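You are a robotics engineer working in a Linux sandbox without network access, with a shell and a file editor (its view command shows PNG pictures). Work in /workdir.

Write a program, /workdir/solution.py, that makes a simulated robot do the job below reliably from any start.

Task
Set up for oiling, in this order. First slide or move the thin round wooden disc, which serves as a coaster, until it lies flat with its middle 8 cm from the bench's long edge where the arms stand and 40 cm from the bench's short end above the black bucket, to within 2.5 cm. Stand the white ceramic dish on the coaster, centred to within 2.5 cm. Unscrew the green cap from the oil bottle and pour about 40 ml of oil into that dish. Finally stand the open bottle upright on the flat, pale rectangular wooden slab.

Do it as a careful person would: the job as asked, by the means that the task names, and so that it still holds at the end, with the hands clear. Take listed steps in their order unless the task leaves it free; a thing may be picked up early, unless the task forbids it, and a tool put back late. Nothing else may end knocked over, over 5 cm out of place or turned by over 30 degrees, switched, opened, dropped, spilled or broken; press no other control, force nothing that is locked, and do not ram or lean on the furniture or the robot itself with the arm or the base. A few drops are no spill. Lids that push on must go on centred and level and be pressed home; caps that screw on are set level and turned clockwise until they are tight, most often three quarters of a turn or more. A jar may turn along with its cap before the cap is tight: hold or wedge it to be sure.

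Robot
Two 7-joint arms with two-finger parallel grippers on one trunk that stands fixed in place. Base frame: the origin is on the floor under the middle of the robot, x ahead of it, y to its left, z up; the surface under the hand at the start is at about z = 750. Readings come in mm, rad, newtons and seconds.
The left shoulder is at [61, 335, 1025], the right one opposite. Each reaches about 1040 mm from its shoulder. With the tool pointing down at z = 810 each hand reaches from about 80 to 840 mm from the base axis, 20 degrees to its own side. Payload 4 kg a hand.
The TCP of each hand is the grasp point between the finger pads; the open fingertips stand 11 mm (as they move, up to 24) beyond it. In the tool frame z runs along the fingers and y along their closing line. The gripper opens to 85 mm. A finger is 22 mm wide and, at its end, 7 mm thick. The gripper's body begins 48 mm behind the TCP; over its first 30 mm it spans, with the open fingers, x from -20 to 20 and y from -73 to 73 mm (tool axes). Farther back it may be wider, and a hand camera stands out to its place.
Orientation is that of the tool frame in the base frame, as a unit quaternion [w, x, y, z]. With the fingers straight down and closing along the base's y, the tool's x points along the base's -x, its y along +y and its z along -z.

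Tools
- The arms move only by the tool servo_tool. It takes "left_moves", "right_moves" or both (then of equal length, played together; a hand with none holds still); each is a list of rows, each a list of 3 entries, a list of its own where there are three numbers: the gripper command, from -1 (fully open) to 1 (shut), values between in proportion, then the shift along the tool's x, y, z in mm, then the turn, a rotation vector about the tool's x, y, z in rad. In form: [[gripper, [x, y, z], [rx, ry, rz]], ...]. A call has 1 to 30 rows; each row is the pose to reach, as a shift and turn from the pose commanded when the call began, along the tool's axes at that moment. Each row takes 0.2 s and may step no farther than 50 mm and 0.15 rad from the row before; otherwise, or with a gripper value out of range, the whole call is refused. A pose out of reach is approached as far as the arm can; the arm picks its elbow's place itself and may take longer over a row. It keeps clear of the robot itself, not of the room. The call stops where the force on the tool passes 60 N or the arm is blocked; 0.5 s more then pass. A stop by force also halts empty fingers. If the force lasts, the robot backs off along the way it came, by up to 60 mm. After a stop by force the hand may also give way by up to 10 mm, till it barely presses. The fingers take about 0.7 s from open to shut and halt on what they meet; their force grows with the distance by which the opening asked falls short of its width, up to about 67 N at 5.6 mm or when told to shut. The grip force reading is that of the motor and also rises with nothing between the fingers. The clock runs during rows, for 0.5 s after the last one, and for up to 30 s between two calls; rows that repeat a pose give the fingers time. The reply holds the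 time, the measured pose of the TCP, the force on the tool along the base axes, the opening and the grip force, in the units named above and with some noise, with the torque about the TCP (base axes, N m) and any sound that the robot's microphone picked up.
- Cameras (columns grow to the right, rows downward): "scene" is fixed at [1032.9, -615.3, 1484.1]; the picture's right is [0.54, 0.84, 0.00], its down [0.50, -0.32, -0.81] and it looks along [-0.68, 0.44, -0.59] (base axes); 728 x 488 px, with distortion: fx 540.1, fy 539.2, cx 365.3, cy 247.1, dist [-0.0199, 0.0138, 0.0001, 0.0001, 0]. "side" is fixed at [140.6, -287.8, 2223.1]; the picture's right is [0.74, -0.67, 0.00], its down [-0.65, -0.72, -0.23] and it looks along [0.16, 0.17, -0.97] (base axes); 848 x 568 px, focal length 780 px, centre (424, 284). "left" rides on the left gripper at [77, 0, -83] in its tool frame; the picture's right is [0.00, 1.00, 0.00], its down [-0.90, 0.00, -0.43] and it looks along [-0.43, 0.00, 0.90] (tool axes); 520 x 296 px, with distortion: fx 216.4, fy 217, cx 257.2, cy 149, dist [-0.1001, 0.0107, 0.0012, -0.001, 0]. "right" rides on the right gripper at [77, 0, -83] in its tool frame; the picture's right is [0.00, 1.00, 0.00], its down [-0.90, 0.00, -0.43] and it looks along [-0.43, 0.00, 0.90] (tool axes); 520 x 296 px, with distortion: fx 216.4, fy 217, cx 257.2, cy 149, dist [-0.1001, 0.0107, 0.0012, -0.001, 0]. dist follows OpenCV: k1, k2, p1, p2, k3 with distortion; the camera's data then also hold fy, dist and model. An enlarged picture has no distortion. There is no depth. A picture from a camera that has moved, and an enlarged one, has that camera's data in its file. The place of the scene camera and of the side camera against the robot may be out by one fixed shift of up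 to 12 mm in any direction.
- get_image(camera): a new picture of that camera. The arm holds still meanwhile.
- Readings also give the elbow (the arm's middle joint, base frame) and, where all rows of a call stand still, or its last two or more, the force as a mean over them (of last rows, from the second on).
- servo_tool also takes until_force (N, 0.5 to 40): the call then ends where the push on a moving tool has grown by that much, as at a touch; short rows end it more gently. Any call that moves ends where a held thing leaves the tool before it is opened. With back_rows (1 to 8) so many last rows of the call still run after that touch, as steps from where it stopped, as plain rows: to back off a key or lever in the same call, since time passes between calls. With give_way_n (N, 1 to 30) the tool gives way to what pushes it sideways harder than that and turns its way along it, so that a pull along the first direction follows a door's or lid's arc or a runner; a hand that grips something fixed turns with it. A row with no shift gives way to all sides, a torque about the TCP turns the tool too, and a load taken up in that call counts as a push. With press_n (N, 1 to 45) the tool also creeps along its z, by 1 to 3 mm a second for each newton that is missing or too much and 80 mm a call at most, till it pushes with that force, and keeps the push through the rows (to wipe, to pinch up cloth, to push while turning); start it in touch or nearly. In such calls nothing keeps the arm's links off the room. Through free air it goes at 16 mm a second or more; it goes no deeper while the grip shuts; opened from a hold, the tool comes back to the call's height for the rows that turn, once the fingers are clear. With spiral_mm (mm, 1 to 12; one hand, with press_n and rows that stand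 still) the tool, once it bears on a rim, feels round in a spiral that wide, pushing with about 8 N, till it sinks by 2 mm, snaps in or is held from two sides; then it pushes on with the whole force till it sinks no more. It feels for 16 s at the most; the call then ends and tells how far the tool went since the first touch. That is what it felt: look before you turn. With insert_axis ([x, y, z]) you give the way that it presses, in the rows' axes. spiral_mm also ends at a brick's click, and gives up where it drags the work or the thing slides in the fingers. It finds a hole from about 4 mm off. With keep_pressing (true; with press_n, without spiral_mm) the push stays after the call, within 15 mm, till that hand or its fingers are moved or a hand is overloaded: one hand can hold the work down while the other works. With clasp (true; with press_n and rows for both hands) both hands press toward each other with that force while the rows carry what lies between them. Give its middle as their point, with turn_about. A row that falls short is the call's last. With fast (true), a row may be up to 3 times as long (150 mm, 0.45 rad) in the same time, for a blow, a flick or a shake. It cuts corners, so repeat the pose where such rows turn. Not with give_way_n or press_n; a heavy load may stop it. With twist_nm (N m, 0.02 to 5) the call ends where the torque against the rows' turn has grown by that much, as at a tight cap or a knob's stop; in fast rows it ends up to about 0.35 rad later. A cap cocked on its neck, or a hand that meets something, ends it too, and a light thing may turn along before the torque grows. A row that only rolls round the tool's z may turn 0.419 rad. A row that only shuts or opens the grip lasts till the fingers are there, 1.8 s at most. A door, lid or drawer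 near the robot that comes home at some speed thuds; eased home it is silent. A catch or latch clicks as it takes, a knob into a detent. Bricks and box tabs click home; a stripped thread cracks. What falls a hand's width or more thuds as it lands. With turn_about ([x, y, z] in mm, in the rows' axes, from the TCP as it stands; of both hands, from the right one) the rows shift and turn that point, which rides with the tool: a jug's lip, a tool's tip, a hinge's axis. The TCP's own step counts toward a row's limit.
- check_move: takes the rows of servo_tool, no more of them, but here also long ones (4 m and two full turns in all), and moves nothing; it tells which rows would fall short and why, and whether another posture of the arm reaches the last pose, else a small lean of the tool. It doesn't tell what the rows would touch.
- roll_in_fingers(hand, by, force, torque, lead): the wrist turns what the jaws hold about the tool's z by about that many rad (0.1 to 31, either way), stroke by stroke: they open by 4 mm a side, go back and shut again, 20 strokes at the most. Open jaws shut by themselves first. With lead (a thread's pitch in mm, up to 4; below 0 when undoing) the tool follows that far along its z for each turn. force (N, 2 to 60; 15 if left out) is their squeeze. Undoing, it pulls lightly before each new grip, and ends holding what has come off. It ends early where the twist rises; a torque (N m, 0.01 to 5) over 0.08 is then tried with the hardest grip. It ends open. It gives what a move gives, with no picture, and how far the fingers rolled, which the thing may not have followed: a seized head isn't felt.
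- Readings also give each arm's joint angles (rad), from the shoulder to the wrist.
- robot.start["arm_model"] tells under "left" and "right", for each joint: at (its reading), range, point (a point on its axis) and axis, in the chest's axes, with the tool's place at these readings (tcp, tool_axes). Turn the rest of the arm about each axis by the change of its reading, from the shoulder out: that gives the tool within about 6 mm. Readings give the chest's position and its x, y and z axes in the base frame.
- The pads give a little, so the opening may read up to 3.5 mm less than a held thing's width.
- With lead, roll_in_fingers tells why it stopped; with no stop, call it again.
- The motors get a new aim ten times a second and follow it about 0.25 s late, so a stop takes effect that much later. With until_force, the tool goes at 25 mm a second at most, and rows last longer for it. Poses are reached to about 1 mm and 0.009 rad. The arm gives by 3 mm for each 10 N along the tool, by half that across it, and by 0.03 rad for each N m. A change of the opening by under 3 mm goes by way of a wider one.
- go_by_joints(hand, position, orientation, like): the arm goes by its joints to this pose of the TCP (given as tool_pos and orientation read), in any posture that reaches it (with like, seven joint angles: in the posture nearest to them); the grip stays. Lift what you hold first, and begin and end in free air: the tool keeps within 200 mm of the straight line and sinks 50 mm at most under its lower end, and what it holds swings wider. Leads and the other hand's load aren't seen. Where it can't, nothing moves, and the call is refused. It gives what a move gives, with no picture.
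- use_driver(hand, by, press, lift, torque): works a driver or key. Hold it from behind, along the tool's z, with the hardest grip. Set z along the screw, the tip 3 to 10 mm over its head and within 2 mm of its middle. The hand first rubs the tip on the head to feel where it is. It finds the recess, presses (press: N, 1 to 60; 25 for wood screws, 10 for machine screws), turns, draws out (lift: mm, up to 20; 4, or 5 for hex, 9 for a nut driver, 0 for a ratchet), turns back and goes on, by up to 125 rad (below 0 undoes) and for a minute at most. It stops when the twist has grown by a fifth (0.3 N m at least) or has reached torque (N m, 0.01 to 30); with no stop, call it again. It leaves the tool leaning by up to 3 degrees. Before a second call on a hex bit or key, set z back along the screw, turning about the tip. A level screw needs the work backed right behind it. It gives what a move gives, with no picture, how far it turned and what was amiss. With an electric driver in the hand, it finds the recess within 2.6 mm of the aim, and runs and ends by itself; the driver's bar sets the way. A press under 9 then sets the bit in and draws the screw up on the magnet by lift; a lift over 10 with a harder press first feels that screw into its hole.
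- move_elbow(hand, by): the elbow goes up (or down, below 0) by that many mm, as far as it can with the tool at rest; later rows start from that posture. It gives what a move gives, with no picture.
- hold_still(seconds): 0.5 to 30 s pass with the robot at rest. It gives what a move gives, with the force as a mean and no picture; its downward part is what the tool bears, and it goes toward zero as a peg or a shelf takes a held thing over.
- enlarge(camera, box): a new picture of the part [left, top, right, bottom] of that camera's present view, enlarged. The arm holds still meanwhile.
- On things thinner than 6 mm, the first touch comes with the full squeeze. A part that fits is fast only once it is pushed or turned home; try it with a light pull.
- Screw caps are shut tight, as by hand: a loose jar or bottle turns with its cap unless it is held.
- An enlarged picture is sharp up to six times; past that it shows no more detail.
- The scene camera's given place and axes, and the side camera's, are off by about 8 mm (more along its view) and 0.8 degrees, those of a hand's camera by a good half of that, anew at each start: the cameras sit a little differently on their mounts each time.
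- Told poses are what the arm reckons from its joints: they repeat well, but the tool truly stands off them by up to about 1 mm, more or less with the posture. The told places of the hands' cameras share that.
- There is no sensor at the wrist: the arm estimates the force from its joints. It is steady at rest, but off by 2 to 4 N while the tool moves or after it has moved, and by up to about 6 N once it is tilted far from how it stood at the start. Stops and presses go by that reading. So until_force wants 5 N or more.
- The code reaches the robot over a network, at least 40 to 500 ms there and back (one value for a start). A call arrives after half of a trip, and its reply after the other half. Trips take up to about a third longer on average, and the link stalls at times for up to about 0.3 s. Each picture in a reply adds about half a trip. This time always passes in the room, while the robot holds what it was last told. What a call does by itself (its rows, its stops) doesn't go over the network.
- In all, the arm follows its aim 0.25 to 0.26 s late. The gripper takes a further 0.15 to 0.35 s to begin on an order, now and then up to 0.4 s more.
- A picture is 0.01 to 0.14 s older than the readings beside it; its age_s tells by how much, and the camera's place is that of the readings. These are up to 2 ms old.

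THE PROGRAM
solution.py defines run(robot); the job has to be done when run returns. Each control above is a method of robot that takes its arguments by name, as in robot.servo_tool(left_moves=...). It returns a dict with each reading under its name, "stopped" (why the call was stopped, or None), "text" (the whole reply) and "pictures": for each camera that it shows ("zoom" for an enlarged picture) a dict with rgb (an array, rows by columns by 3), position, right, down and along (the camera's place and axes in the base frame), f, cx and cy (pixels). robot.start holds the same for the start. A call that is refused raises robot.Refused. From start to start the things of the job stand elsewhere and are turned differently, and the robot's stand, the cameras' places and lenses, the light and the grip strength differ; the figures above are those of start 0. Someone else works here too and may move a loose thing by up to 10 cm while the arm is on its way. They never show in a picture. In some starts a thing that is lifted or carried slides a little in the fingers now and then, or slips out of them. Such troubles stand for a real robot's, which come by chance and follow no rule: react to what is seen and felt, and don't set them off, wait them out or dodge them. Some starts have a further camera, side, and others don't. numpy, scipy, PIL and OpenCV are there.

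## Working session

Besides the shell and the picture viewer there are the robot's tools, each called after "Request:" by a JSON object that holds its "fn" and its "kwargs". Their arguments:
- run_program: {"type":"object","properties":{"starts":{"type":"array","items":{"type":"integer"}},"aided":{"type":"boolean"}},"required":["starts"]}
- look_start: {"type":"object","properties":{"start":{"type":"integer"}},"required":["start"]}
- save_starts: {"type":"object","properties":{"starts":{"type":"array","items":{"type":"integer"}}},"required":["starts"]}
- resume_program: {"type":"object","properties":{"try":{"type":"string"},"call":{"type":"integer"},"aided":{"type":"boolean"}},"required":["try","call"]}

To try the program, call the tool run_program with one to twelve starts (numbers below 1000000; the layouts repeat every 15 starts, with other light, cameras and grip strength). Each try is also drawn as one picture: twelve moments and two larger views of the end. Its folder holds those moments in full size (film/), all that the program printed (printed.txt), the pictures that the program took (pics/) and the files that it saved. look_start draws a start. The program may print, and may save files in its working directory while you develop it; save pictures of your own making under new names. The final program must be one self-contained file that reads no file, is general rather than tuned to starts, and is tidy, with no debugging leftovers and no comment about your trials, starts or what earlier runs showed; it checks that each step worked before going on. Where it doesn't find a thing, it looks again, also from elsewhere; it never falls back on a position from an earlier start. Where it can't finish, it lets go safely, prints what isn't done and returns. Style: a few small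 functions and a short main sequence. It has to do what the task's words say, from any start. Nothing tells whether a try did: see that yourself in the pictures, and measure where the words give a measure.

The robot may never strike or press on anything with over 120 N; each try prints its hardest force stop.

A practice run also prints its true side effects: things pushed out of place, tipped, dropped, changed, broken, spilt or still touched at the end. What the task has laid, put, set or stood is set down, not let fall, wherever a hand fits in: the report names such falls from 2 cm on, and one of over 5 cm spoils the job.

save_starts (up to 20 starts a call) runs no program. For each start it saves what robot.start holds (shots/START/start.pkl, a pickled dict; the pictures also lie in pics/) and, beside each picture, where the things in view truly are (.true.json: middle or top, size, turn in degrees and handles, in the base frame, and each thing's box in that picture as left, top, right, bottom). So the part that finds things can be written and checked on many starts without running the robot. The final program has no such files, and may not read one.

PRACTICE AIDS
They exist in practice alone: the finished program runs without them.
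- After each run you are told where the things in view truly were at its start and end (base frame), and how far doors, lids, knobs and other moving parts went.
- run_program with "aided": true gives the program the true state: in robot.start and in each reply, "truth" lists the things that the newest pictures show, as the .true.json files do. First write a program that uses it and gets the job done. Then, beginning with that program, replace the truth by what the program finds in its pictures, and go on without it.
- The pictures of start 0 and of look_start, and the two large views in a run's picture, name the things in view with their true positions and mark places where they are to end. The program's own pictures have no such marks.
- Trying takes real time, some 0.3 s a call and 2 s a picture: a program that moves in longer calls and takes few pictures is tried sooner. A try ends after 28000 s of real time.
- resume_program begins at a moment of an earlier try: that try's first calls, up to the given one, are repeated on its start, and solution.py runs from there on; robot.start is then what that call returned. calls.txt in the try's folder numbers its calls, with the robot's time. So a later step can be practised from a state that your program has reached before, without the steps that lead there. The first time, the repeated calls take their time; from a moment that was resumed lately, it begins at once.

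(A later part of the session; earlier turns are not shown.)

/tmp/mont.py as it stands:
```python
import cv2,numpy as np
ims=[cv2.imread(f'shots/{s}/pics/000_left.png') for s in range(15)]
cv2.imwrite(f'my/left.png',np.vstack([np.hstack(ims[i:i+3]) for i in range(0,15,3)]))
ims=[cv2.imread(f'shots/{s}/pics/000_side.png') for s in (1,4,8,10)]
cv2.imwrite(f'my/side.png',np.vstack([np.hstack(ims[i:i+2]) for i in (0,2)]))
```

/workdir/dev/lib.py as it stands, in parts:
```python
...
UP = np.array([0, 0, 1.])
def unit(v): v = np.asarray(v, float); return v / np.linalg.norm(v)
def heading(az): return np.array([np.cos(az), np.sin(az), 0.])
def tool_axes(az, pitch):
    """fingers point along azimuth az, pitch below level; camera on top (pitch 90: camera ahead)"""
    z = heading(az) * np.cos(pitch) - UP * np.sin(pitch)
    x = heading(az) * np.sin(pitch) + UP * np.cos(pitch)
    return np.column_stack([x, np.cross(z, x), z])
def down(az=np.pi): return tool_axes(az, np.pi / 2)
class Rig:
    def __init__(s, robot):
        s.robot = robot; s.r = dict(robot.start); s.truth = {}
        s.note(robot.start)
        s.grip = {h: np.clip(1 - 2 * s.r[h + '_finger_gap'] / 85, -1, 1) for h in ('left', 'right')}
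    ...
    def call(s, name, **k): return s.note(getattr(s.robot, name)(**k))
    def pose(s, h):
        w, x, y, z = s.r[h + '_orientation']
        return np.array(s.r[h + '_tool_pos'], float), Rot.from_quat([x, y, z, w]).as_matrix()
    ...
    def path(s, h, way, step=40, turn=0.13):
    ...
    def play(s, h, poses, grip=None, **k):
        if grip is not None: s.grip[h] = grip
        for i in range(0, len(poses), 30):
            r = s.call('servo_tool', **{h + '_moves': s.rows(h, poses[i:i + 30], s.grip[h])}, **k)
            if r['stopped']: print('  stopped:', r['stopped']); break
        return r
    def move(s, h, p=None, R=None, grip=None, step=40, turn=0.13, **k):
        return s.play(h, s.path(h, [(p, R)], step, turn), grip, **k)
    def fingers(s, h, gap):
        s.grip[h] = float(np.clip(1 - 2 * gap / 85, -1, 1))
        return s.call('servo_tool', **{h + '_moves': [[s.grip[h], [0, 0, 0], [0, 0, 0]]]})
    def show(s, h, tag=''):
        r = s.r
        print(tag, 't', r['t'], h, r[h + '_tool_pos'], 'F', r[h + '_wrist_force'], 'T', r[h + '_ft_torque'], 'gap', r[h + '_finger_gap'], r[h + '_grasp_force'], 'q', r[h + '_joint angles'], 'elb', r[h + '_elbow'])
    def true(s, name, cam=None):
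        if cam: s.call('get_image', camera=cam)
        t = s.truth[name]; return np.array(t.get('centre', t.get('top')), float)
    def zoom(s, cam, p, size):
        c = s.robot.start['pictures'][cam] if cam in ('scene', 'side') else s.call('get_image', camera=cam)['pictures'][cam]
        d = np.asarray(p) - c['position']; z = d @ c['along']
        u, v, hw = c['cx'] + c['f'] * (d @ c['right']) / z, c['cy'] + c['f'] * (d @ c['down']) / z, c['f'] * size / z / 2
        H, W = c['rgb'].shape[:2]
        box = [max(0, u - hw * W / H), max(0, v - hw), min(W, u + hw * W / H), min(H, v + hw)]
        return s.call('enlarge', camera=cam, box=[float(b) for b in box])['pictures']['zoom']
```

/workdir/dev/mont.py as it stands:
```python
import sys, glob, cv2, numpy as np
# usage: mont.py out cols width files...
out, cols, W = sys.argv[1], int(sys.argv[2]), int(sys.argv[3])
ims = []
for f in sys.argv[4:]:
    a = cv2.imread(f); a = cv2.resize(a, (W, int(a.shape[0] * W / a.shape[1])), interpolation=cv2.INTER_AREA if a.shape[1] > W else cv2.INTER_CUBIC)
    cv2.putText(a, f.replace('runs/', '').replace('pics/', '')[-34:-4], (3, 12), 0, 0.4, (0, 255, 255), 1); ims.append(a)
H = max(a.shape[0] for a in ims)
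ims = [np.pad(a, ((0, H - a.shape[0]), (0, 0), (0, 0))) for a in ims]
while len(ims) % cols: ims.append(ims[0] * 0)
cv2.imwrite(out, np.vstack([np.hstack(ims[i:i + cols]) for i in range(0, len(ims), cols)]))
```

View /workdir/my/m.png

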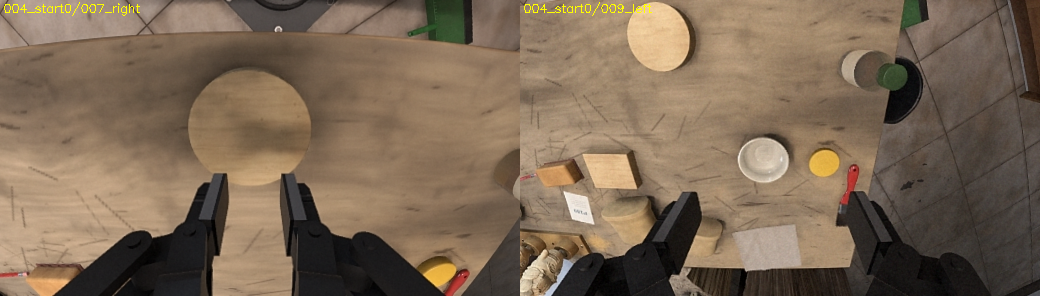

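```bash
cd /workdir; python3 dev/mont.py my/m.png 2 520 runs/004_start0/pics/01[3-9]*.png
```

```text
(no output)
```

View /workdir/my/m.png

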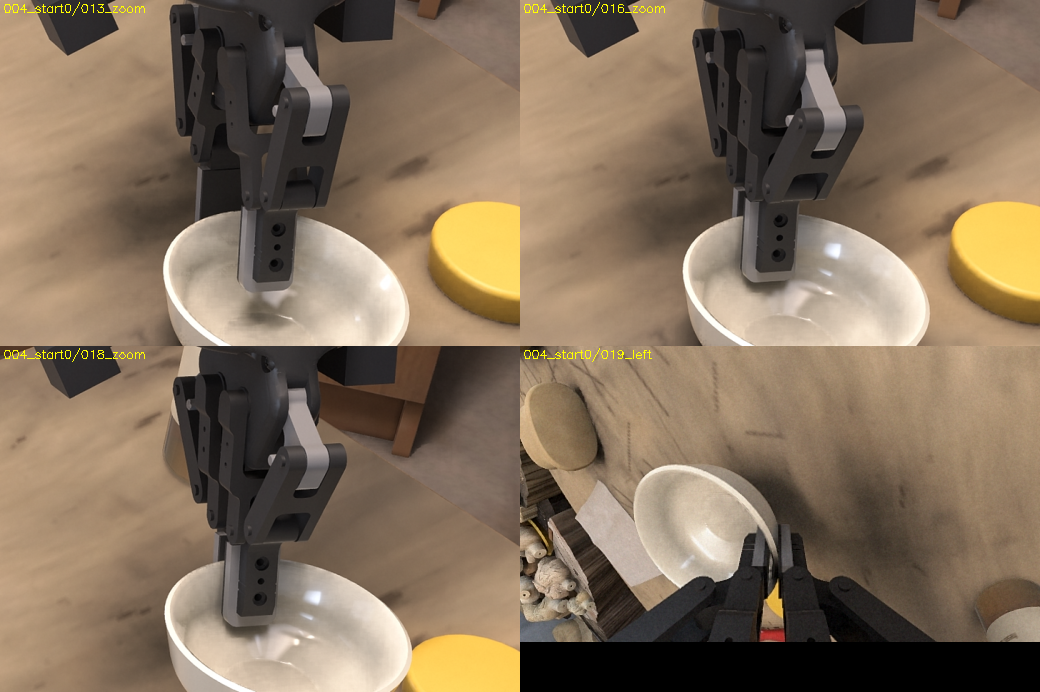

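```bash
cd /workdir; cat > solution.py <<'E'
import sys; sys.path.insert(0, '/workdir/dev')
from lib import *
def rz(a): return Rot.from_rotvec([0, 0, a]).as_matrix()
def run(robot):
    g = Rig(robot); g.grip['left'] = 1
    g.call('get_image', camera='side')
    d = g.true('thin plinth'); c = g.true('oil dish')
    p, R = g.pose('left')
    turn = rz(np.radians(-25))
    off = turn @ (p - c)
    g.move('left', np.array([d[0], d[1], 771 + 30 + 20]) + off, turn @ R, step=25); g.show('left', 'over')
    g.move('left', np.array([d[0], d[1], 771 + 30 - 6]) + off, step=5, until_force=5); g.show('left', 'down')
    g.fingers('left', 35)
    p, R = g.pose('left')
    g.move('left', p - R[:, 2] * 80)
    g.call('get_image', camera='left'); print(g.truth['oil dish'], g.truth['thin plinth'])
    b = g.true('oil bottle')
    az = np.radians(-85); Rb = tool_axes(az, np.radians(15))
    tcp = np.array([b[0], b[1], 825])
    pre = tcp - Rb[:, 2] * 110
    g.move('left', [400, 150, 1060], down(np.radians(230)), grip=-1); g.show('left', 'up')
    g.move('left', pre + [0, 0, 180], Rb); g.show('left', 'pre-up')
    g.move('left', pre); g.show('left', 'pre')
    g.call('get_image', camera='left')
    g.move('left', tcp, step=20, until_force=8); g.show('left', 'at')
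    g.fingers('left', 0); g.show('left', 'grip')
    g.call('get_image', camera='left'); print(g.truth['oil bottle'])
    g.move('left', tcp + [0, 0, 20], step=10); g.show('left', 'lift')
    W = np.array([400, 90, 825]); Rw = tool_axes(np.radians(-70), np.radians(15))
    g.move('left', W + [0, 0, 20], Rw, step=20); g.show('left', 'carry')
    g.move('left', W - [0, 0, 4], step=5, until_force=5); g.show('left', 'stood')
    g.call('get_image', camera='left'); print(g.truth['oil bottle'], g.truth['oil bottle cap'])
    cap = g.true('oil bottle cap')
    g.move('right', cap + [0, 0, 90], down(np.radians(200)), grip=-0.3); g.show('right', 'above')
    g.call('get_image', camera='right')
    g.move('right', cap + [0, 0, 14], step=15, until_force=6); g.show('right', 'at cap')
    g.zoom('scene', cap, 250)
    for k in range(3):
        r = g.call('roll_in_fingers', hand='right', by=-12, force=30, torque=2, lead=-3)
        print(r['text']); g.show('right', 'rolled'); g.show('left')
        g.zoom('scene', cap, 250); print(g.truth['oil bottle'], g.truth['oil bottle cap'])
        if r['right_finger_gap'] < 31: break
E
```

```text
(no output)
```

Request:
{"fn": "resume_program", "kwargs": {"try": "004_start0", "call": 15, "aided": true}}

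```text
start 0: the program crashed; ended at 70 s after 20 calls; force stops 0; side effects: oil bottle is still touched; picture: runs/005_start0/film.png
truly, at the start (base frame, mm): thin plinth middle [413.0, -517.0, 765.0], turned 1.0 degrees; carving bench top [610.0, -350.0, 750.0], turned -90.0 degrees; oil dish middle [571.0, 83.0, 771.0], turned 153.0 degrees; oil bottle middle [395.0, 248.0, 829.0], turned -162.0 degrees; square plinth middle [607.0, -265.0, 762.0], turned 89.0 degrees; oil bottle cap middle [395.0, 248.0, 903.0], turned -162.0 degrees; wax cake middle [590.0, 210.0, 759.0], turned -90.0 degrees; paint brush middle [690.0, 280.0, 757.0], turned 0.0 degrees
truly, at the end (base frame, mm): thin plinth middle [345.0, -87.0, 765.0], turned 1.0 degrees; carving bench top [610.0, -350.0, 750.0], turned -90.0 degrees; oil dish middle [346.0, -87.0, 801.0], turned 128.0 degrees; oil bottle middle [400.0, 90.0, 829.0], turned -146.0 degrees; square plinth middle [607.0, -265.0, 762.0], turned 89.0 degrees; oil bottle cap middle [400.0, 90.0, 904.0], turned -146.0 degrees; wax cake middle [590.0, 210.0, 759.0], turned -90.0 degrees; paint brush middle [690.0, 280.0, 757.0], turned 0.0 degrees; small torso blank middle [811.0, -89.0, 778.0], turned 74.0 degrees
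0.04, 0.0] gap 84.8 0.1 q [-0.892, 1.047, -0.101, 1.855, -0.756, 1.422, 2.911] elb [284.1, 617.0, 1235.9]
at t 52.4 left [395.1, 248.3, 825.1] F [0.1, 2.7, 3.4] T [0.4, -0.11, 0.09] gap 84.8 0.0 q [-1.011, 1.211, -0.552, 2.025, -0.696, 0.916, 2.772] elb [263.0, 665.9, 1175.9]
grip t 54.8 left [395.2, 248.3, 825.2] F [0.9, 1.6, 2.9] T [0.46, -0.17, 0.11] gap 54.1 65.4 q [-1.011, 1.21, -0.552, 2.025, -0.696, 0.916, 2.772] elb [263.0, 665.9, 1175.9]
{'name': 'oil bottle', 'centre': [395.0, 248.0, 829.0], 'size': [56.0, 56.0, 158.0], 'yaw': -162.0, 'tilt': 0, 'foot_top_z': [750.0, 908.0]}
lift t 56.6 left [395.1, 247.5, 844.9] F [-0.1, 2.0, 0.4] T [0.55, -0.12, -0.07] gap 54.1 65.3 q [-1.018, 1.162, -0.571, 2.044, -0.705, 0.934, 2.744] elb [257.1, 660.9, 1195.1]
carry t 59.1 left [400.7, 90.2, 844.6] F [0.0, 2.8, 1.8] T [0.67, -0.09, -0.06] gap 54.1 65.2 q [-1.04, 1.892, -1.281, 2.449, -0.571, -0.401, 2.545] elb [255.0, 681.0, 896.9]
  stopped: stopped in row 5 (left hand): the force on the tool changed by as much as was asked; the commanded pose now lies on the row's line, as far along as the tool got
stood t 61.2 left [399.5, 90.2, 825.4] F [0.1, 1.8, 5.2] T [0.76, -0.05, 0.1] gap 54.1 65.5 q [-1.052, 1.909, -1.206, 2.428, -0.473, -0.361, 2.513] elb [249.1, 681.0, 889.9]
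{'name': 'oil bottle', 'centre': [400.0, 90.0, 829.0], 'size': [56.0, 56.0, 158.0], 'yaw': -146.0, 'tilt': 0, 'foot_top_z': [750.0, 908.0]} {'name': 'oil bottle cap', 'centre': [400.0, 90.0, 904.0], 'size': [30.0, 30.0, 16.0], 'yaw': -146.0, 'tilt': 0, 'foot_top_z': [895.0, 912.0]}
above t 65.1 right [399.9, 90.0, 993.3] F [0.1, -0.4, 2.0] T [-0.1, -0.26, -0.15] gap 55.2 0.0 q [0.422, 0.799, -1.038, 1.183, 0.672, 1.501, 2.138] elb [335.0, -216.1, 1322.0]
at cap t 69.5 right [399.8, 90.5, 918.9] F [-0.7, -0.8, 2.2] T [-0.09, -0.09, 0.14] gap 55.2 0.1 q [0.41, 0.866, -0.995, 1.328, 0.724, 1.321, 2.08] elb [354.0, -211.0, 1302.0]
Traceback (most recent call last):
  File "solution.py", line 37, in run
    g.zoom('scene', cap, 250)
    ~~~~~~^^^^^^^^^^^^^^^^^^^
  File "/workdir/dev/lib.py", line 55, in zoom
    c = s.robot.start['pictures'][cam] if cam in ('scene', 'side') else s.call('get_image', camera=cam)['pictures'][cam]
        ~~~~~~~~~~~~~~~~~~~~~~~~~^^^^^
KeyError: 'scene'
```

```bash
cd /workdir; python3 - <<'E'
s=open('dev/lib.py').read()
s=s.replace("c = s.robot.start['pictures'][cam] if cam in ('scene', 'side') else s.call('get_image', camera=cam)['pictures'][cam]","c = s.fixed.get(cam) or s.call('get_image', camera=cam)['pictures'][cam]\n        if cam in ('scene', 'side'): s.fixed[cam] = c")
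s=s.replace("s.truth = {}\n","s.truth = {}; s.fixed = {k: v for k, v in robot.start['pictures'].items() if k in ('scene', 'side')}\n")
open('dev/lib.py','w').write(s)
E
tail -3 runs/005_start0/calls.txt
cat > solution.py <<'E'
import sys; sys.path.insert(0, '/workdir/dev')
from lib import *
def run(robot):
    g = Rig(robot); g.grip['left'] = 1
    print([k for k in robot.start])
    cap = g.true('oil bottle cap', 'left')
    g.zoom('scene', cap, 250)
    for k in range(3):
        r = g.call('roll_in_fingers', hand='right', by=-12, force=30, torque=2, lead=-3)
        print(r['text'].split('chest axes')[0][-500:], r['stopped'], [k for k in r if 'left' not in k and 'right' not in k]); g.show('right', 'rolled'); g.show('left')
        g.zoom('scene', cap, 250); print(g.truth['oil bottle'], g.truth['oil bottle cap'])
        if r['right_finger_gap'] < 31: break
    g.call('get_image', camera='left')
    g.call('get_image', camera='right')
E
```

```text
33 65.1 s servo_tool
34 65.5 s get_image
35 69.5 s servo_tool
```

Request:
{"fn": "resume_program", "kwargs": {"try": "005_start0", "call": 35, "aided": true}}

```text
start 0: the program ran to its end; ended at 111 s after 7 calls; force stops 0; side effects: oil bottle is still touched; oil bottle/cap is still touched; picture: runs/006_start0/film.png
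truly, at the start (base frame, mm): thin plinth middle [413.0, -517.0, 765.0], turned 1.0 degrees; carving bench top [610.0, -350.0, 750.0], turned -90.0 degrees; oil dish middle [571.0, 83.0, 771.0], turned 153.0 degrees; oil bottle middle [395.0, 248.0, 829.0], turned -162.0 degrees; square plinth middle [607.0, -265.0, 762.0], turned 89.0 degrees; oil bottle cap middle [395.0, 248.0, 903.0], turned -162.0 degrees; wax cake middle [590.0, 210.0, 759.0], turned -90.0 degrees; paint brush middle [690.0, 280.0, 757.0], turned 0.0 degrees
truly, at the end (base frame, mm): thin plinth middle [345.0, -87.0, 765.0], turned 1.0 degrees; carving bench top [610.0, -350.0, 750.0], turned -90.0 degrees; oil dish middle [346.0, -87.0, 801.0], turned 128.0 degrees; oil bottle middle [400.0, 90.0, 829.0], turned -146.0 degrees; square plinth middle [607.0, -265.0, 762.0], turned 89.0 degrees; oil bottle cap middle [400.0, 90.0, 913.0], turned -96.0 degrees; wax cake middle [590.0, 210.0, 759.0], turned -90.0 degrees; paint brush middle [690.0, 280.0, 757.0], turned 0.0 degrees; small torso blank middle [811.0, -89.0, 778.0], turned 74.0 degrees
['stopped', 'text', 't', 'left_tool_pos', 'left_orientation', 'left_wrist_force', 'left_ft_torque', 'left_finger_gap', 'left_grasp_force', 'left_joint angles', 'left_elbow', 'right_tool_pos', 'right_orientation', 'right_wrist_force', 'right_ft_torque', 'right_finger_gap', 'right_grasp_force', 'right_joint angles', 'right_elbow', "right joints allow a turn about the tool's z of", 'chest position', 'chest axes', 'truth', 'pictures', 'arm_model']
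finger_gap: 54.1
left_grasp_force: 65.3
left_joint angles: [-1.054, 1.911, -1.204, 2.426, -0.471, -0.358, 2.51]
left_elbow: [249.1, 680.8, 889.9]
right_tool_pos: [400.3, 89.7, 927.7]
right_orientation: [-0.001, -0.571, 0.821, 0.003]
right_wrist_force: [-1.2, -1.0, 0.9]
right_ft_torque: [0.21, -0.27, -0.05]
right_finger_gap: 29.6
right_grasp_force: 66.8
right_joint angles: [0.377, 0.894, -1.087, 1.314, 0.775, 1.375, 2.922]
right_elbow: [364.9, -219.0, 1293.1]
chest position: [-0.2, -0.0, 1025.0]
 it has come off its thread and is still held ['stopped', 'text', 't', 'chest position', 'chest axes', 'fingers rolled', 'strokes', 'truth', 'pictures']
rolled t 108.8 right [400.3, 89.7, 927.7] F [-1.2, -1.0, 0.9] T [0.21, -0.27, -0.05] gap 29.6 66.8 q [0.377, 0.894, -1.087, 1.314, 0.775, 1.375, 2.922] elb [364.9, -219.0, 1293.1]
 t 108.8 left [399.6, 90.4, 825.4] F [-0.7, 2.2, 4.0] T [0.72, -0.03, -0.07] gap 54.1 65.3 q [-1.054, 1.911, -1.204, 2.426, -0.471, -0.358, 2.51] elb [249.1, 680.8, 889.9]
{'name': 'oil bottle', 'centre': [400.0, 90.0, 829.0], 'size': [56.0, 56.0, 158.0], 'yaw': -146.0, 'tilt': 0, 'foot_top_z': [750.0, 908.0]} {'name': 'oil bottle cap', 'centre': [400.0, 90.0, 913.0], 'size': [30.0, 30.0, 16.0], 'yaw': -96.0, 'tilt': 0, 'foot_top_z': [904.0, 921.0]}
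```

```bash
cd /workdir; cat runs/006_start0/calls.txt | tail -8; ls runs/006_start0/pics/*.png; python3 dev/mont.py my/m.png 3 520 runs/006_start0/pics/*.png runs/005_start0/pics/*_left.png
```

```text
35 69.5 s servo_tool
36 69.9 s get_image
37 70.5 s get_image
38 71.0 s enlarge
39 108.8 s roll_in_fingers
40 109.2 s enlarge
41 109.7 s get_image
42 110.3 s get_image
runs/006_start0/pics/049_left.png
runs/006_start0/pics/050_scene.png
runs/006_start0/pics/051_zoom.png
runs/006_start0/pics/054_zoom.png
runs/006_start0/pics/055_left.png
runs/006_start0/pics/056_right.png
```

View /workdir/my/m.png

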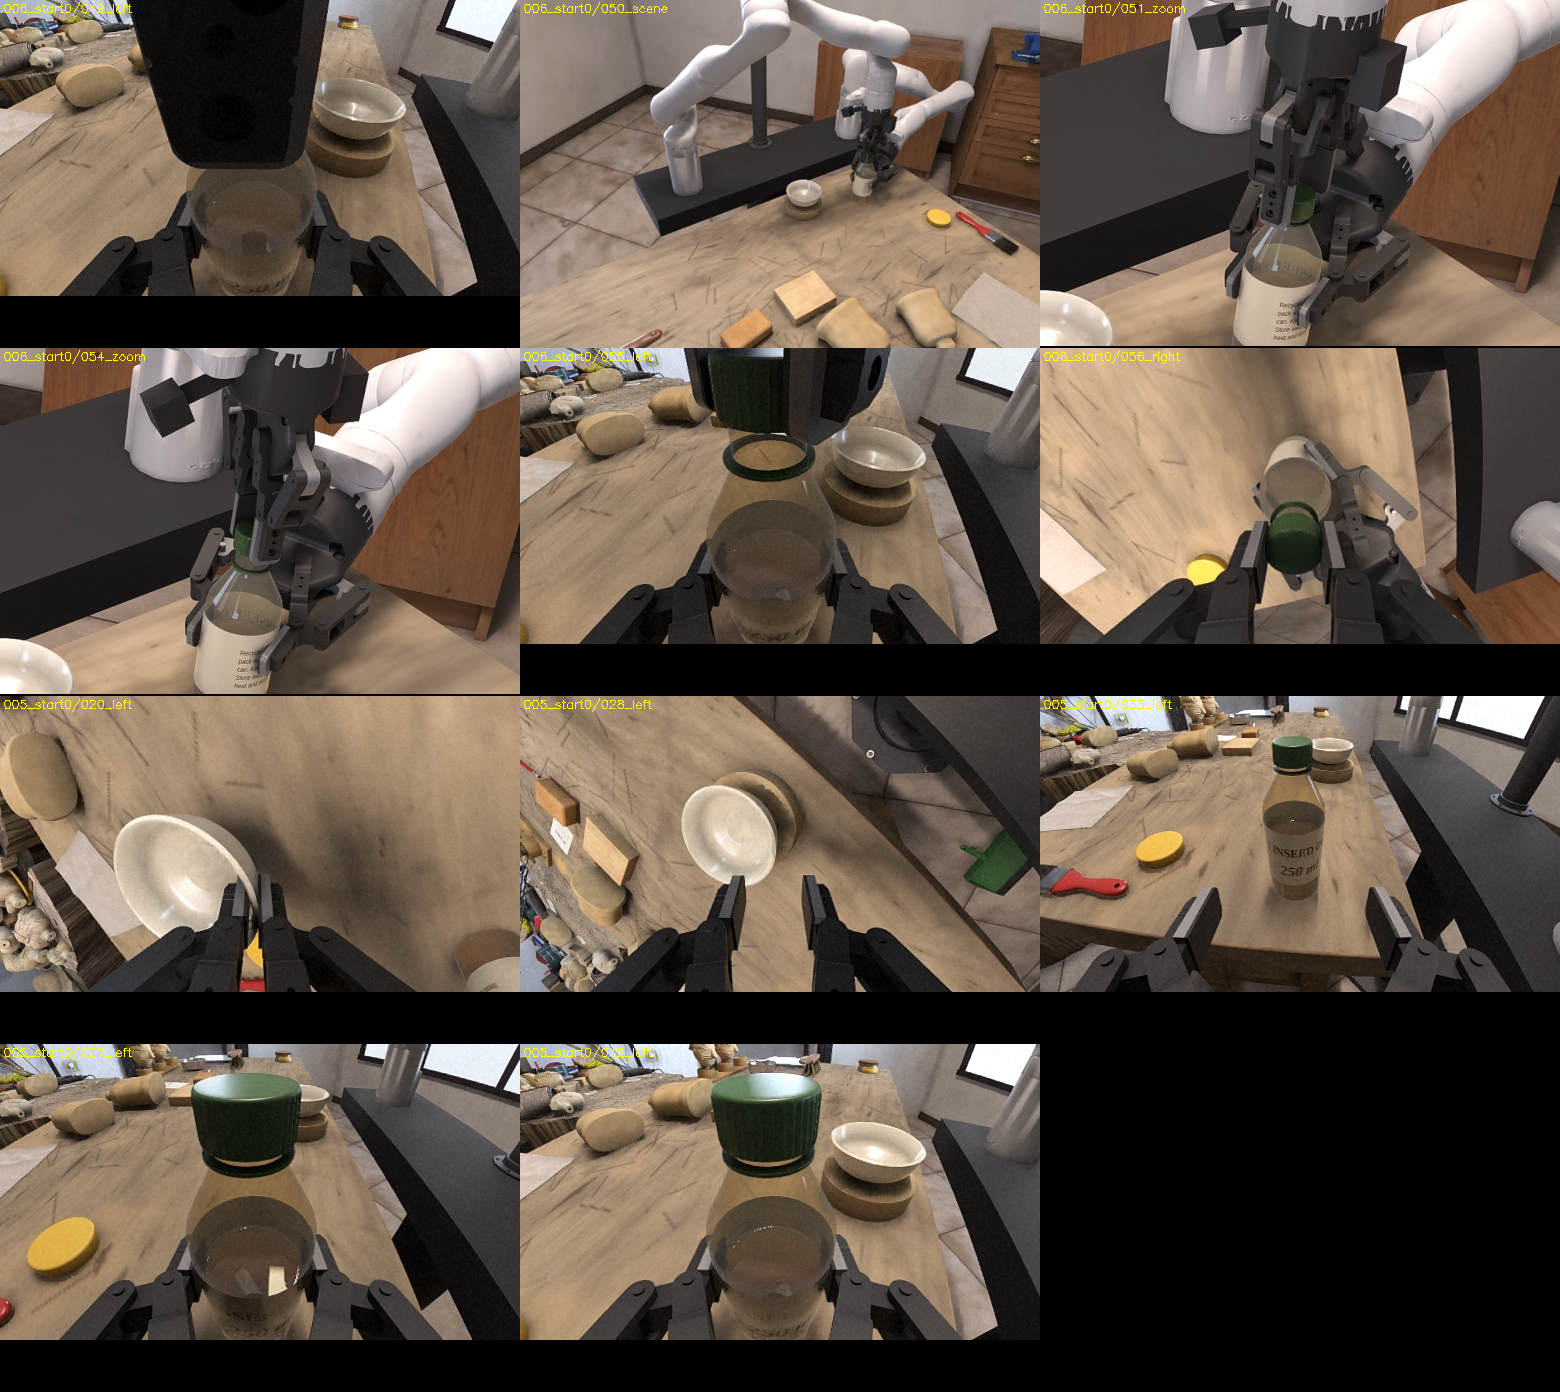

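```bash
cd /workdir; cat >> dev/lib.py <<'E'

from scipy.optimize import least_squares
def chain(model, q):
    """tool place, tool axes and joint points (chest frame) at joint angles q"""
    R, t = np.eye(3), np.zeros(3); pts = []
    for a, c, d in zip(model['axis'], model['point'], np.asarray(q) - model['at']):
        a, c = np.array(a), np.array(c)
        pts.append(R @ c + t)
        S = Rot.from_rotvec(unit(a) * d).as_matrix()
        R, t = R @ S, R @ (c - S @ c) + t
    return R @ model['tcp'] + t, R @ np.array(model['tool_axes']).T, np.array(pts)
CHEST = np.array([0, 0, 1025.])
def posture(model, p, R, seed):
    lo, hi = np.array(model['range']).T
    def res(q):
        pp, RR, _ = chain(model, q)
        return np.r_[pp + CHEST - p, 300 * Rot.from_matrix(RR @ R.T).as_rotvec(), 2 * q[2]]
    s = least_squares(res, np.clip(seed, lo + .06, hi - .06), bounds=(lo + .05, hi - .05))
    return s.x, np.linalg.norm(s.fun[:6])
E
cat > /tmp/k.py <<'E'
import sys,pickle; sys.path.insert(0,'dev')
from lib import *
np.set_printoptions(precision=2,suppress=True)
d=pickle.load(open('shots/0/start.pkl','rb')); m=d['arm_model']['left']
print(chain(m,[0.384, 0.501, -0.08, 1.99, 0.12, 0.304, 1.47])[0]+CHEST, [508.2, 114.1, 853.9])
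print(chain(m,[-1.054, 1.911, -1.204, 2.426, -0.471, -0.358, 2.51])[0]+CHEST,[399.6, 90.4, 825.4])
for b in [(395,248),(328,254),(409,370),(607,110),(593,302),(473,-68),(794,67),(400,90),(607,-265),(755,143),(535,63)]:
  for az in (-120,-90,-60,-30):
    R=tool_axes(np.radians(az),np.radians(8)); p=np.array([*b,825.])
    w=p-R[:,2]*309; h=np.arctan2(w[1]-335,w[0]-60)
    q,e=posture(m,p,R,[-h,1,0,1.8,0,-1.2,0])
    q2,e2=posture(m,p,R,[-h,1,0,1.8,1.5,-1.2,0])
    if e2<e-1: q,e=q2,e2
    print(b,az,'wrist dist %.0f'%np.linalg.norm(w-[60,335,1025]),q,round(e,1),chain(m,q)[2][3]+CHEST)
E
python3 /tmp/k.py; sed -n 15,30p runs/005_start0/calls.txt
```

```text
[508.43 114.61 854.04] [508.2, 114.1, 853.9]
[399.37  90.29 825.03] [399.6, 90.4, 825.4]
(395, 248) -120 wrist dist 543 [-0.36  1.25  0.    1.49  2.45 -1.74 -0.25] 0.0 [ 431.76  475.95 1157.75]
(395, 248) -90 wrist dist 430 [-0.59  1.19  0.    1.91  2.17 -1.45 -0.04] 0.0 [ 380.89  552.36 1182.21]
(395, 248) -60 wrist dist 299 [-0.79  1.28  0.    2.34  1.75 -1.32  0.47] 0.0 [ 338.62  620.76 1147.29]
(395, 248) -30 wrist dist 184 [-1.91  2.15 -0.68  2.48  0.7  -0.26  1.87] 47.3 [-65.83 661.58 798.33]
(328, 254) -120 wrist dist 486 [-0.42  1.21  0.    1.71  2.52 -1.61 -0.13] 0.0 [ 416.2   496.68 1174.89]
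(328, 254) -90 wrist dist 384 [-0.71  1.19  0.    2.07  2.27 -1.35  0.09] 0.0 [ 352.54  589.73 1180.2 ]
(328, 254) -60 wrist dist 268 [-1.03  1.34  0.    2.44  1.91 -1.16  0.61] 0.0 [ 266.55  684.29 1119.57]
(328, 254) -30 wrist dist 173 [-2.28  2.04 -0.44  2.48  2.63 -0.12  0.11] 56.1 [-189.3   611.44  835.84]
(409, 370) -120 wrist dist 606 [-0.55  1.33 -0.    1.21  2.6  -1.96 -0.3 ] 0.0 [ 405.97  547.2  1126.29]
(409, 370) -90 wrist dist 513 [-0.78  1.23  0.    1.61  2.36 -1.65 -0.22] 0.0 [ 336.82  613.18 1167.52]
(409, 370) -60 wrist dist 391 [-1.    1.19  0.    2.04  2.04 -1.39  0.08] 0.0 [ 265.62  662.33 1181.22]
(409, 370) -30 wrist dist 259 [-1.17  1.37  0.    2.47  1.57 -1.39  0.7 ] 0.0 [ 217.04  711.31 1109.1 ]
(607, 110) -120 wrist dist 719 [-0.09  1.61 -0.11  0.42  2.1  -1.99 -0.98] 0.0 [ 478.46  371.41 1007.63]
(607, 110) -90 wrist dist 575 [-0.16  1.28  0.    1.36  1.78 -1.52 -0.49] 0.0 [ 457.68  398.95 1144.27]
(607, 110) -60 wrist dist 426 [-0.12  1.19  0.    1.93  1.17 -1.42 -0.02] 0.0 [ 446.96  381.12 1182.41]
(607, 110) -30 wrist dist 331 [ 0.23  1.24 -0.    2.26  0.3  -1.77  0.1 ] 0.0 [ 448.36  245.29 1163.3 ]
(593, 302) -120 wrist dist 741 [-0.52  1.66 -0.94  0.51  3.   -1.99 -1.05] 27.5 [420.02 545.39 990.62]
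(593, 302) -90 wrist dist 619 [-0.48  1.35  0.    1.14  2.04 -1.74 -0.58] 0.0 [ 421.05  525.3  1117.88]
(593, 302) -60 wrist dist 472 [-0.56  1.2   0.    1.76  1.63 -1.44 -0.18] 0.0 [ 389.29  543.15 1177.51]
(593, 302) -30 wrist dist 333 [-0.44  1.23  0.    2.24  0.95 -1.62  0.27] 0.0 [ 416.24  504.39 1165.73]
(473, -68) -120 wrist dist 603 [ 0.23  1.32  0.    1.23  1.89 -1.61 -0.56] 0.0 [ 458.15  242.88 1129.93]
(473, -68) -90 wrist dist 452 [ 0.22  1.19  0.    1.85  1.37 -1.41 -0.1 ] 0.0 [ 443.01  251.59 1180.83]
(473, -68) -60 wrist dist 334 [ 0.47  1.23  0.    2.25  0.58 -1.72  0.19] 0.0 [ 416.92  155.78 1164.23]
(473, -68) -30 wrist dist 330 [ 1.02  1.24 -0.    2.27 -0.5  -1.75 -0.17] 0.0 [ 271.64   -7.09 1161.78]
(794, 67) -120 wrist dist 901 [ 0.02  1.73  1.87  0.08 -0.05 -1.84 -1.32] 119.5 [474.69 335.72 952.05]
(794, 67) -90 wrist dist 752 [-0.02  1.74  0.9   0.08  0.81 -1.6  -1.33] 11.8 [473.33 347.96 947.39]
(794, 67) -60 wrist dist 602 [-0.01  1.32  0.    1.24  1.2  -1.17 -0.55] 0.0 [ 467.38  337.81 1130.38]
(794, 67) -30 wrist dist 508 [ 0.23  1.22  0.    1.64  0.32 -1.17 -0.09] 0.0 [ 445.96  246.2  1170.38]
(400, 90) -120 wrist dist 518 [-0.05  1.23  0.    1.6   2.16 -1.61 -0.26] 0.0 [ 455.34  356.35 1166.91]
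(400, 90) -90 wrist dist 379 [-0.2   1.2   0.    2.09  1.74 -1.4   0.14] 0.0 [ 443.04  411.39 1179.21]
(400, 90) -60 wrist dist 245 [-1.16  2.15 -1.08  2.48 -0.03 -0.47  2.33] 4.4 [193.69 659.49 799.68]
(400, 90) -30 wrist dist 197 [-0.24  2.15 -0.66  2.48  1.   -1.99  1.58] 46.5 [402.78 420.73 798.23]
(607, -265) -120 wrist dist 792 [ 0.49  1.75  1.55  0.08  0.17 -1.57 -1.37] 37.9 [429.15 144.94 942.8 ]
(607, -265) -90 wrist dist 641 [ 0.48  1.38  0.    1.05  1.29 -1.15 -0.69] 0.0 [ 428.07  142.7  1106.04]
(607, -265) -60 wrist dist 540 [ 0.69  1.24  0.    1.52  0.4  -1.08 -0.14] 0.0 [ 369.56   79.2  1160.64]
(607, -265) -30 wrist dist 551 [ 1.    1.25  0.    1.48 -0.54 -1.08  0.21] 0.0 [ 280.15   -3.57 1156.87]
(755, 143) -120 wrist dist 865 [-0.07  1.73  1.83  0.08  0.02 -1.99 -1.28] 96.6 [472.15 373.21 950.32]
(755, 143) -90 wrist dist 722 [-0.17  1.63 -0.    0.38  1.77 -1.67 -1.12] 0.0 [ 473.05  406.97 1000.66]
(755, 143) -60 wrist dist 569 [-0.15  1.28  0.    1.39  1.3  -1.27 -0.47] 0.0 [ 457.66  393.75 1147.2 ]
(755, 143) -30 wrist dist 459 [ 0.08  1.19  0.    1.82  0.46 -1.32 -0.06] 0.0 [ 450.55  305.86 1179.96]
(535, 63) -120 wrist dist 647 [ 0.    1.4  -0.    1.    2.06 -1.81 -0.65] 0.0 [ 474.37  334.83 1098.51]
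(535, 63) -90 wrist dist 501 [-0.08  1.22  0.    1.66  1.69 -1.46 -0.27] 0.0 [ 452.61  368.77 1171.55]
(535, 63) -60 wrist dist 358 [ 0.    1.21  0.    2.16  1.03 -1.55  0.2 ] 0.0 [ 453.51  334.83 1174.16]
(535, 63) -30 wrist dist 288 [ 0.45  1.31 -0.05  2.39  0.06 -1.99  0.08] 0.0 [ 428.87  158.55 1133.02]
15 29.7 s get_image
16 30.3 s get_image
17 33.6 s servo_tool
18 35.7 s servo_tool
19 37.2 s servo_tool
20 38.6 s servo_tool
21 39.0 s get_image
22 41.5 s servo_tool
23 44.7 s servo_tool
24 46.6 s servo_tool
25 47.0 s get_image
26 52.4 s servo_tool
27 54.8 s servo_tool
28 55.1 s get_image
29 56.6 s servo_tool
30 59.1 s servo_tool
```

```bash
cd /workdir; cat > solution.py <<'E'
import sys; sys.path.insert(0, '/workdir/dev')
from lib import *
def rz(a): return Rot.from_rotvec([0, 0, a]).as_matrix()
def quat(R): x, y, z, w = Rot.from_matrix(R).as_quat(); return [float(w), float(x), float(y), float(z)]
def run(robot):
    g = Rig(robot); m = robot.start['arm_model']['left']
    b = g.true('oil bottle', 'side')
    g.move('left', [420, 100, 1060], grip=-1)
    az = np.radians(-95); Rb = tool_axes(az, np.radians(8))
    tcp = np.array([b[0], b[1], 825]) - Rb[:, 2] * 2
    pre = tcp - Rb[:, 2] * 110
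    q, e = posture(m, pre + [0, 0, 200], Rb, [-.7, 1, 0, 1.8, 2, -1.4, 0]); print(q, e)
    g.call('go_by_joints', hand='left', position=(pre + [0, 0, 200]).tolist(), orientation=quat(Rb), like=q.tolist()); g.show('left', 'joints')
    g.move('left', pre); g.show('left', 'pre')
    g.move('left', tcp, step=20, until_force=8); g.show('left', 'at')
    g.fingers('left', 0); g.show('left', 'grip')
    g.move('left', tcp + [0, 0, 20], step=10); g.show('left', 'lift')
    W = np.array([420, 90, 825]); Rw = tool_axes(np.radians(-100), np.radians(8))
    g.move('left', W + [0, 0, 20], Rw, step=20); g.show('left', 'carry')
    g.move('left', W - [0, 0, 4], step=5, until_force=5); g.show('left', 'stood')
    cap = g.true('oil bottle cap', 'left')
    g.move('right', cap + [0, 0, 90], down(np.radians(170)), grip=-0.1); g.show('right', 'above')
    g.move('right', cap + [0, 0, 17], step=15, until_force=6); g.show('right', 'at cap')
    r = g.call('roll_in_fingers', hand='right', by=-12, force=30, torque=2, lead=-3)
    print(r['stopped'], r['fingers rolled'], r['strokes']); g.show('right', 'rolled')
    g.grip['right'] = 1
    g.move('right', g.pose('right')[0] + [0, 0, 50], step=15)
    g.call('get_image', camera='left'); g.call('get_image', camera='right')
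    g.move('right', [400, -250, 950], down())
    g.move('right', [400, -300, 790]); g.move('right', [400, -300, 765], until_force=5, step=5); g.show('right', 'cap down')
    g.fingers('right', 50); g.move('right', [400, -300, 900])
    d = g.true('oil dish', 'right'); print(g.truth['oil bottle cap'])
    Rr = tool_axes(np.radians(180 + 50), np.radians(90))
    g.move('right', [d[0] - 30, d[1] - 70, 1010], Rr, grip=-1); g.show('right', 'watch')
    g.zoom('right', d, 140)
E
```

```text
(no output)
```

Request:
{"fn": "resume_program", "kwargs": {"try": "005_start0", "call": 21, "aided": true}}

```text
start 0: the program ran to its end; ended at 134 s after 25 calls; force stops 0; side effects: oil bottle is still touched; picture: runs/007_start0/film.png
truly, at the start (base frame, mm): thin plinth middle [413.0, -517.0, 765.0], turned 1.0 degrees; carving bench top [610.0, -350.0, 750.0], turned -90.0 degrees; oil dish middle [571.0, 83.0, 771.0], turned 153.0 degrees; oil bottle middle [395.0, 248.0, 829.0], turned -162.0 degrees; square plinth middle [607.0, -265.0, 762.0], turned 89.0 degrees; oil bottle cap middle [395.0, 248.0, 903.0], turned -162.0 degrees; wax cake middle [590.0, 210.0, 759.0], turned -90.0 degrees; paint brush middle [690.0, 280.0, 757.0], turned 0.0 degrees
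truly, at the end (base frame, mm): thin plinth middle [345.0, -87.0, 765.0], turned 1.0 degrees; carving bench top [610.0, -350.0, 750.0], turned -90.0 degrees; oil dish middle [346.0, -87.0, 801.0], turned 128.0 degrees; oil bottle middle [420.0, 87.0, 829.0], turned -167.0 degrees; square plinth middle [607.0, -265.0, 762.0], turned 89.0 degrees; wax cake middle [590.0, 210.0, 759.0], turned -90.0 degrees; oil bottle cap middle [401.0, -300.0, 758.0], turned -157.0 degrees; paint brush middle [690.0, 280.0, 757.0], turned 0.0 degrees; small torso blank middle [811.0, -89.0, 778.0], turned 74.0 degrees
, 1323.0]
pre t 56.4 left [404.6, 358.5, 840.5] F [0.1, 3.0, 3.6] T [0.76, -0.19, -0.02] gap 84.8 0.1 q [-0.763, 1.203, -0.045, 1.59, 2.416, -1.67, -0.264] elb [340.0, 605.0, 1176.0]
at t 61.7 left [395.5, 250.1, 824.1] F [0.1, 3.5, 3.5] T [0.68, -0.18, -0.05] gap 84.8 0.1 q [-0.637, 1.203, -0.11, 1.829, 2.283, -1.426, -0.154] elb [372.0, 568.1, 1177.2]
grip t 63.9 left [395.4, 250.4, 824.3] F [-0.4, 3.7, 3.3] T [0.66, -0.14, 0.06] gap 54.7 65.4 q [-0.637, 1.203, -0.11, 1.831, 2.283, -1.426, -0.152] elb [372.0, 568.1, 1177.2]
lift t 65.4 left [395.5, 249.9, 845.8] F [1.0, 2.0, 1.2] T [0.63, -0.28, -0.04] gap 54.7 65.8 q [-0.639, 1.15, -0.113, 1.855, 2.279, -1.442, -0.175] elb [365.0, 563.0, 1196.9]
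carry t 68.2 left [419.9, 90.0, 844.7] F [0.0, 3.1, 1.5] T [0.66, -0.2, 0.13] gap 54.7 65.5 q [-0.354, 1.175, -0.288, 1.88, 2.049, -1.232, -0.211] elb [422.1, 469.0, 1189.0]
  stopped: stopped in row 5 (left hand): the force on the tool changed by as much as was asked; the commanded pose now lies on the row's line, as far along as the tool got
stood t 70.3 left [419.9, 89.8, 824.3] F [0.0, 2.4, 3.5] T [0.55, -0.28, 0.06] gap 54.7 66.2 q [-0.351, 1.227, -0.281, 1.857, 2.053, -1.225, -0.185] elb [428.9, 470.9, 1168.9]
above t 74.9 right [419.9, 85.7, 994.8] F [-0.2, -0.1, -0.4] T [0.01, -0.06, -0.02] gap 47.2 0.1 q [0.431, 0.778, -0.934, 1.145, 0.602, 1.482, 1.709] elb [328.0, -215.0, 1328.0]
at cap t 79.5 right [420.0, 88.0, 920.3] F [-1.0, -1.1, 0.9] T [0.18, -0.32, 0.12] gap 47.2 0.1 q [0.419, 0.852, -0.913, 1.281, 0.663, 1.312, 1.648] elb [349.2, -210.0, 1306.1]
it has come off its thread and is still held -7.505 3
rolled t 117.6 right [420.1, 86.9, 930.2] F [-0.6, -0.1, -0.1] T [0.08, -0.13, 0.12] gap 29.1 66.4 q [0.375, 0.897, -1.054, 1.264, 0.759, 1.391, 2.808] elb [366.0, -219.0, 1291.0]
  stopped: stopped in row 5 (right hand): the force on the tool changed by as much as was asked; the commanded pose now lies on the row's line, as far along as the tool got
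cap down t 126.9 right [400.0, -300.5, 775.3] F [-2.7, 0.8, 1.2] T [-0.11, -0.31, 0.04] gap 29.1 67.3 q [-0.396, 0.696, -0.67, 2.185, 0.871, 0.548, 2.203] elb [303.9, -439.0, 1350.0]
{'name': 'oil bottle cap', 'centre': [401.0, -300.0, 758.0], 'size': [30.0, 30.0, 16.0], 'yaw': -157.0, 'tilt': 0, 'foot_top_z': [750.0, 766.0]}
watch t 133.0 right [316.6, -156.6, 1010.4] F [-0.9, -1.0, 1.6] T [0.09, -0.21, 0.0] gap 84.8 0.0 q [-0.553, 0.532, -1.658, 1.897, 0.541, 1.337, 2.752] elb [230.9, -449.9, 1390.9]
```

```bash
cd /workdir; tail -1 runs/007_start0/calls.txt; cat > solution.py <<'E'
import sys; sys.path.insert(0, '/workdir/dev')
from lib import *
def run(robot):
    g = Rig(robot); g.grip['left'] = 1
    d = g.true('oil dish', 'right'); b = g.true('oil bottle', 'scene')
    p0, R0 = g.pose('left')
    a = heading(np.radians(-100)); u = heading(np.radians(170))
    lip0 = np.array([b[0], b[1], 908]) + u * 12
    def at(tilt, lip):
        S = Rot.from_rotvec(np.cross(UP, u) * np.radians(tilt)).as_matrix()
        return lip + S @ (p0 - lip0), S @ R0
    L = lambda h, back: np.array([d[0], d[1], 821 + h]) - u * back
    g.move('left', p0 + [0, 0, 30])
    g.move('left', *at(0, L(120, 90)), step=20); g.show('left')
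    g.play('left', g.path('left', [at(20, L(100, 60)), at(40, L(70, 30)), at(55, L(55, 15))], 15, 0.06)); g.show('left')
    cam = g.call('get_image', camera='right')['pictures']['right']; g.fixed['right'] = cam
    for t in range(58, 96, 3):
        g.play('left', g.path('left', [at(t, L(np.interp(t, [55, 90], [55, 30]), 15))], 15, 0.02))
        g.call('hold_still', seconds=3)
        g.zoom('right', d + [0, 0, 10], 130)
        print(t, g.r['t'], g.truth['oil dish'], g.truth['oil bottle']['tilt'])
        if t in (70, 79, 88): g.zoom('scene', d + [30, 0, 40], 220); g.call('get_image', camera='left')
    g.show('left')
E
```

```text
46 133.9 s enlarge
```

Request:
{"fn": "resume_program", "kwargs": {"try": "007_start0", "call": 46, "aided": true}}

```text
start 0: the program ran to its end; ended at 226 s after 52 calls; force stops 0; side effects: oil bottle tipped; oil bottle is still touched; picture: runs/008_start0/film.png
truly, at the start (base frame, mm): thin plinth middle [413.0, -517.0, 765.0], turned 1.0 degrees; carving bench top [610.0, -350.0, 750.0], turned -90.0 degrees; oil dish middle [571.0, 83.0, 771.0], turned 153.0 degrees; oil bottle middle [395.0, 248.0, 829.0], turned -162.0 degrees; square plinth middle [607.0, -265.0, 762.0], turned 89.0 degrees; oil bottle cap middle [395.0, 248.0, 903.0], turned -162.0 degrees; wax cake middle [590.0, 210.0, 759.0], turned -90.0 degrees; paint brush middle [690.0, 280.0, 757.0], turned 0.0 degrees
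truly, at the end (base frame, mm): thin plinth middle [345.0, -87.0, 765.0], turned 1.0 degrees; carving bench top [610.0, -350.0, 750.0], turned -90.0 degrees; oil dish middle [331.0, -86.0, 801.0], turned 118.0 degrees; oil bottle middle [438.0, -103.0, 867.0], turned -91.0 degrees; square plinth middle [607.0, -265.0, 762.0], turned 89.0 degrees; oil bottle cap middle [401.0, -300.0, 758.0], turned -157.0 degrees; pale torso blank middle [764.0, -241.0, 782.0], turned 96.0 degrees; wax cake middle [590.0, 210.0, 759.0], turned -90.0 degrees; small torso blank middle [811.0, -89.0, 778.0], turned 74.0 degrees; sanding block middle [620.0, -420.0, 766.0], turned -82.0 degrees
 t 139.2 left [445.9, -101.8, 857.4] F [0.1, 3.5, 1.1] T [0.37, -0.19, 0.14] gap 54.7 65.5 q [-0.019, 1.21, -0.466, 1.747, 1.738, -1.018, -0.276] elb [452.0, 344.2, 1176.0]
 t 143.5 left [435.3, -99.4, 838.2] F [0.0, 2.5, 1.6] T [0.66, -0.21, -0.11] gap 54.7 66.0 q [-0.086, 1.319, -0.543, 1.866, 1.562, -0.963, 0.974] elb [465.0, 371.0, 1133.0]
58 149.4 {'name': 'oil dish', 'centre': [331.0, -86.0, 801.0], 'size': [100.0, 98.0, 41.0], 'yaw': 118.0, 'tilt': 0, 'foot_top_z': [780.0, 821.0]} 58
61 155.3 {'name': 'oil dish', 'centre': [331.0, -86.0, 801.0], 'size': [100.0, 98.0, 41.0], 'yaw': 118.0, 'tilt': 0, 'foot_top_z': [780.0, 821.0]} 61
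64 161.3 {'name': 'oil dish', 'centre': [331.0, -86.0, 801.0], 'size': [100.0, 98.0, 41.0], 'yaw': 118.0, 'tilt': 0, 'foot_top_z': [780.0, 821.0]} 64
67 167.2 {'name': 'oil dish', 'centre': [331.0, -86.0, 801.0], 'size': [100.0, 98.0, 41.0], 'yaw': 118.0, 'tilt': 0, 'foot_top_z': [780.0, 821.0]} 67
70 173.2 {'name': 'oil dish', 'centre': [331.0, -86.0, 801.0], 'size': [100.0, 98.0, 41.0], 'yaw': 118.0, 'tilt': 0, 'foot_top_z': [780.0, 821.0]} 70
73 180.9 {'name': 'oil dish', 'centre': [331.0, -86.0, 801.0], 'size': [100.0, 98.0, 41.0], 'yaw': 118.0, 'tilt': 0, 'foot_top_z': [780.0, 821.0]} 73
76 186.9 {'name': 'oil dish', 'centre': [331.0, -86.0, 801.0], 'size': [100.0, 98.0, 41.0], 'yaw': 118.0, 'tilt': 0, 'foot_top_z': [780.0, 821.0]} 76
79 192.9 {'name': 'oil dish', 'centre': [331.0, -86.0, 801.0], 'size': [100.0, 98.0, 41.0], 'yaw': 118.0, 'tilt': 0, 'foot_top_z': [780.0, 821.0]} 79
82 199.9 {'name': 'oil dish', 'centre': [331.0, -86.0, 801.0], 'size': [100.0, 98.0, 41.0], 'yaw': 118.0, 'tilt': 0, 'foot_top_z': [780.0, 821.0]} 82
85 205.8 {'name': 'oil dish', 'centre': [331.0, -86.0, 801.0], 'size': [100.0, 98.0, 41.0], 'yaw': 118.0, 'tilt': 0, 'foot_top_z': [780.0, 821.0]} 85
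88 211.7 {'name': 'oil dish', 'centre': [331.0, -86.0, 801.0], 'size': [100.0, 98.0, 41.0], 'yaw': 118.0, 'tilt': 0, 'foot_top_z': [780.0, 821.0]} 88
91 218.8 {'name': 'oil dish', 'centre': [331.0, -86.0, 801.0], 'size': [100.0, 98.0, 41.0], 'yaw': 118.0, 'tilt': 0, 'foot_top_z': [780.0, 821.0]} 91
94 224.8 {'name': 'oil dish', 'centre': [331.0, -86.0, 801.0], 'size': [100.0, 98.0, 41.0], 'yaw': 118.0, 'tilt': 0, 'foot_top_z': [780.0, 821.0]} 94
 t 224.8 left [442.8, -100.9, 867.6] F [0.3, 2.4, 2.6] T [0.78, -0.24, -0.15] gap 54.7 63.8 q [-0.108, 1.335, -0.579, 1.866, 1.548, -1.023, 1.667] elb [465.0, 381.1, 1126.2]
```

```bash
cd /workdir; ls runs/008_start0/pics/*.png | tr '\n' ' '; python3 dev/mont.py my/m.png 4 390 runs/008_start0/pics/*zoom.png runs/008_start0/pics/*left.png
```

```text
runs/008_start0/pics/063_zoom.png runs/008_start0/pics/064_right.png runs/008_start0/pics/065_scene.png runs/008_start0/pics/070_right.png runs/008_start0/pics/073_zoom.png runs/008_start0/pics/077_zoom.png runs/008_start0/pics/081_zoom.png runs/008_start0/pics/084_zoom.png runs/008_start0/pics/088_zoom.png runs/008_start0/pics/089_scene.png runs/008_start0/pics/090_zoom.png runs/008_start0/pics/091_left.png runs/008_start0/pics/094_zoom.png runs/008_start0/pics/098_zoom.png runs/008_start0/pics/101_zoom.png runs/008_start0/pics/102_zoom.png runs/008_start0/pics/103_left.png runs/008_start0/pics/107_zoom.png runs/008_start0/pics/110_zoom.png runs/008_start0/pics/114_zoom.png runs/008_start0/pics/115_zoom.png runs/008_start0/pics/116_left.png runs/008_start0/pics/119_zoom.png runs/008_start0/pics/123_zoom.png 
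```

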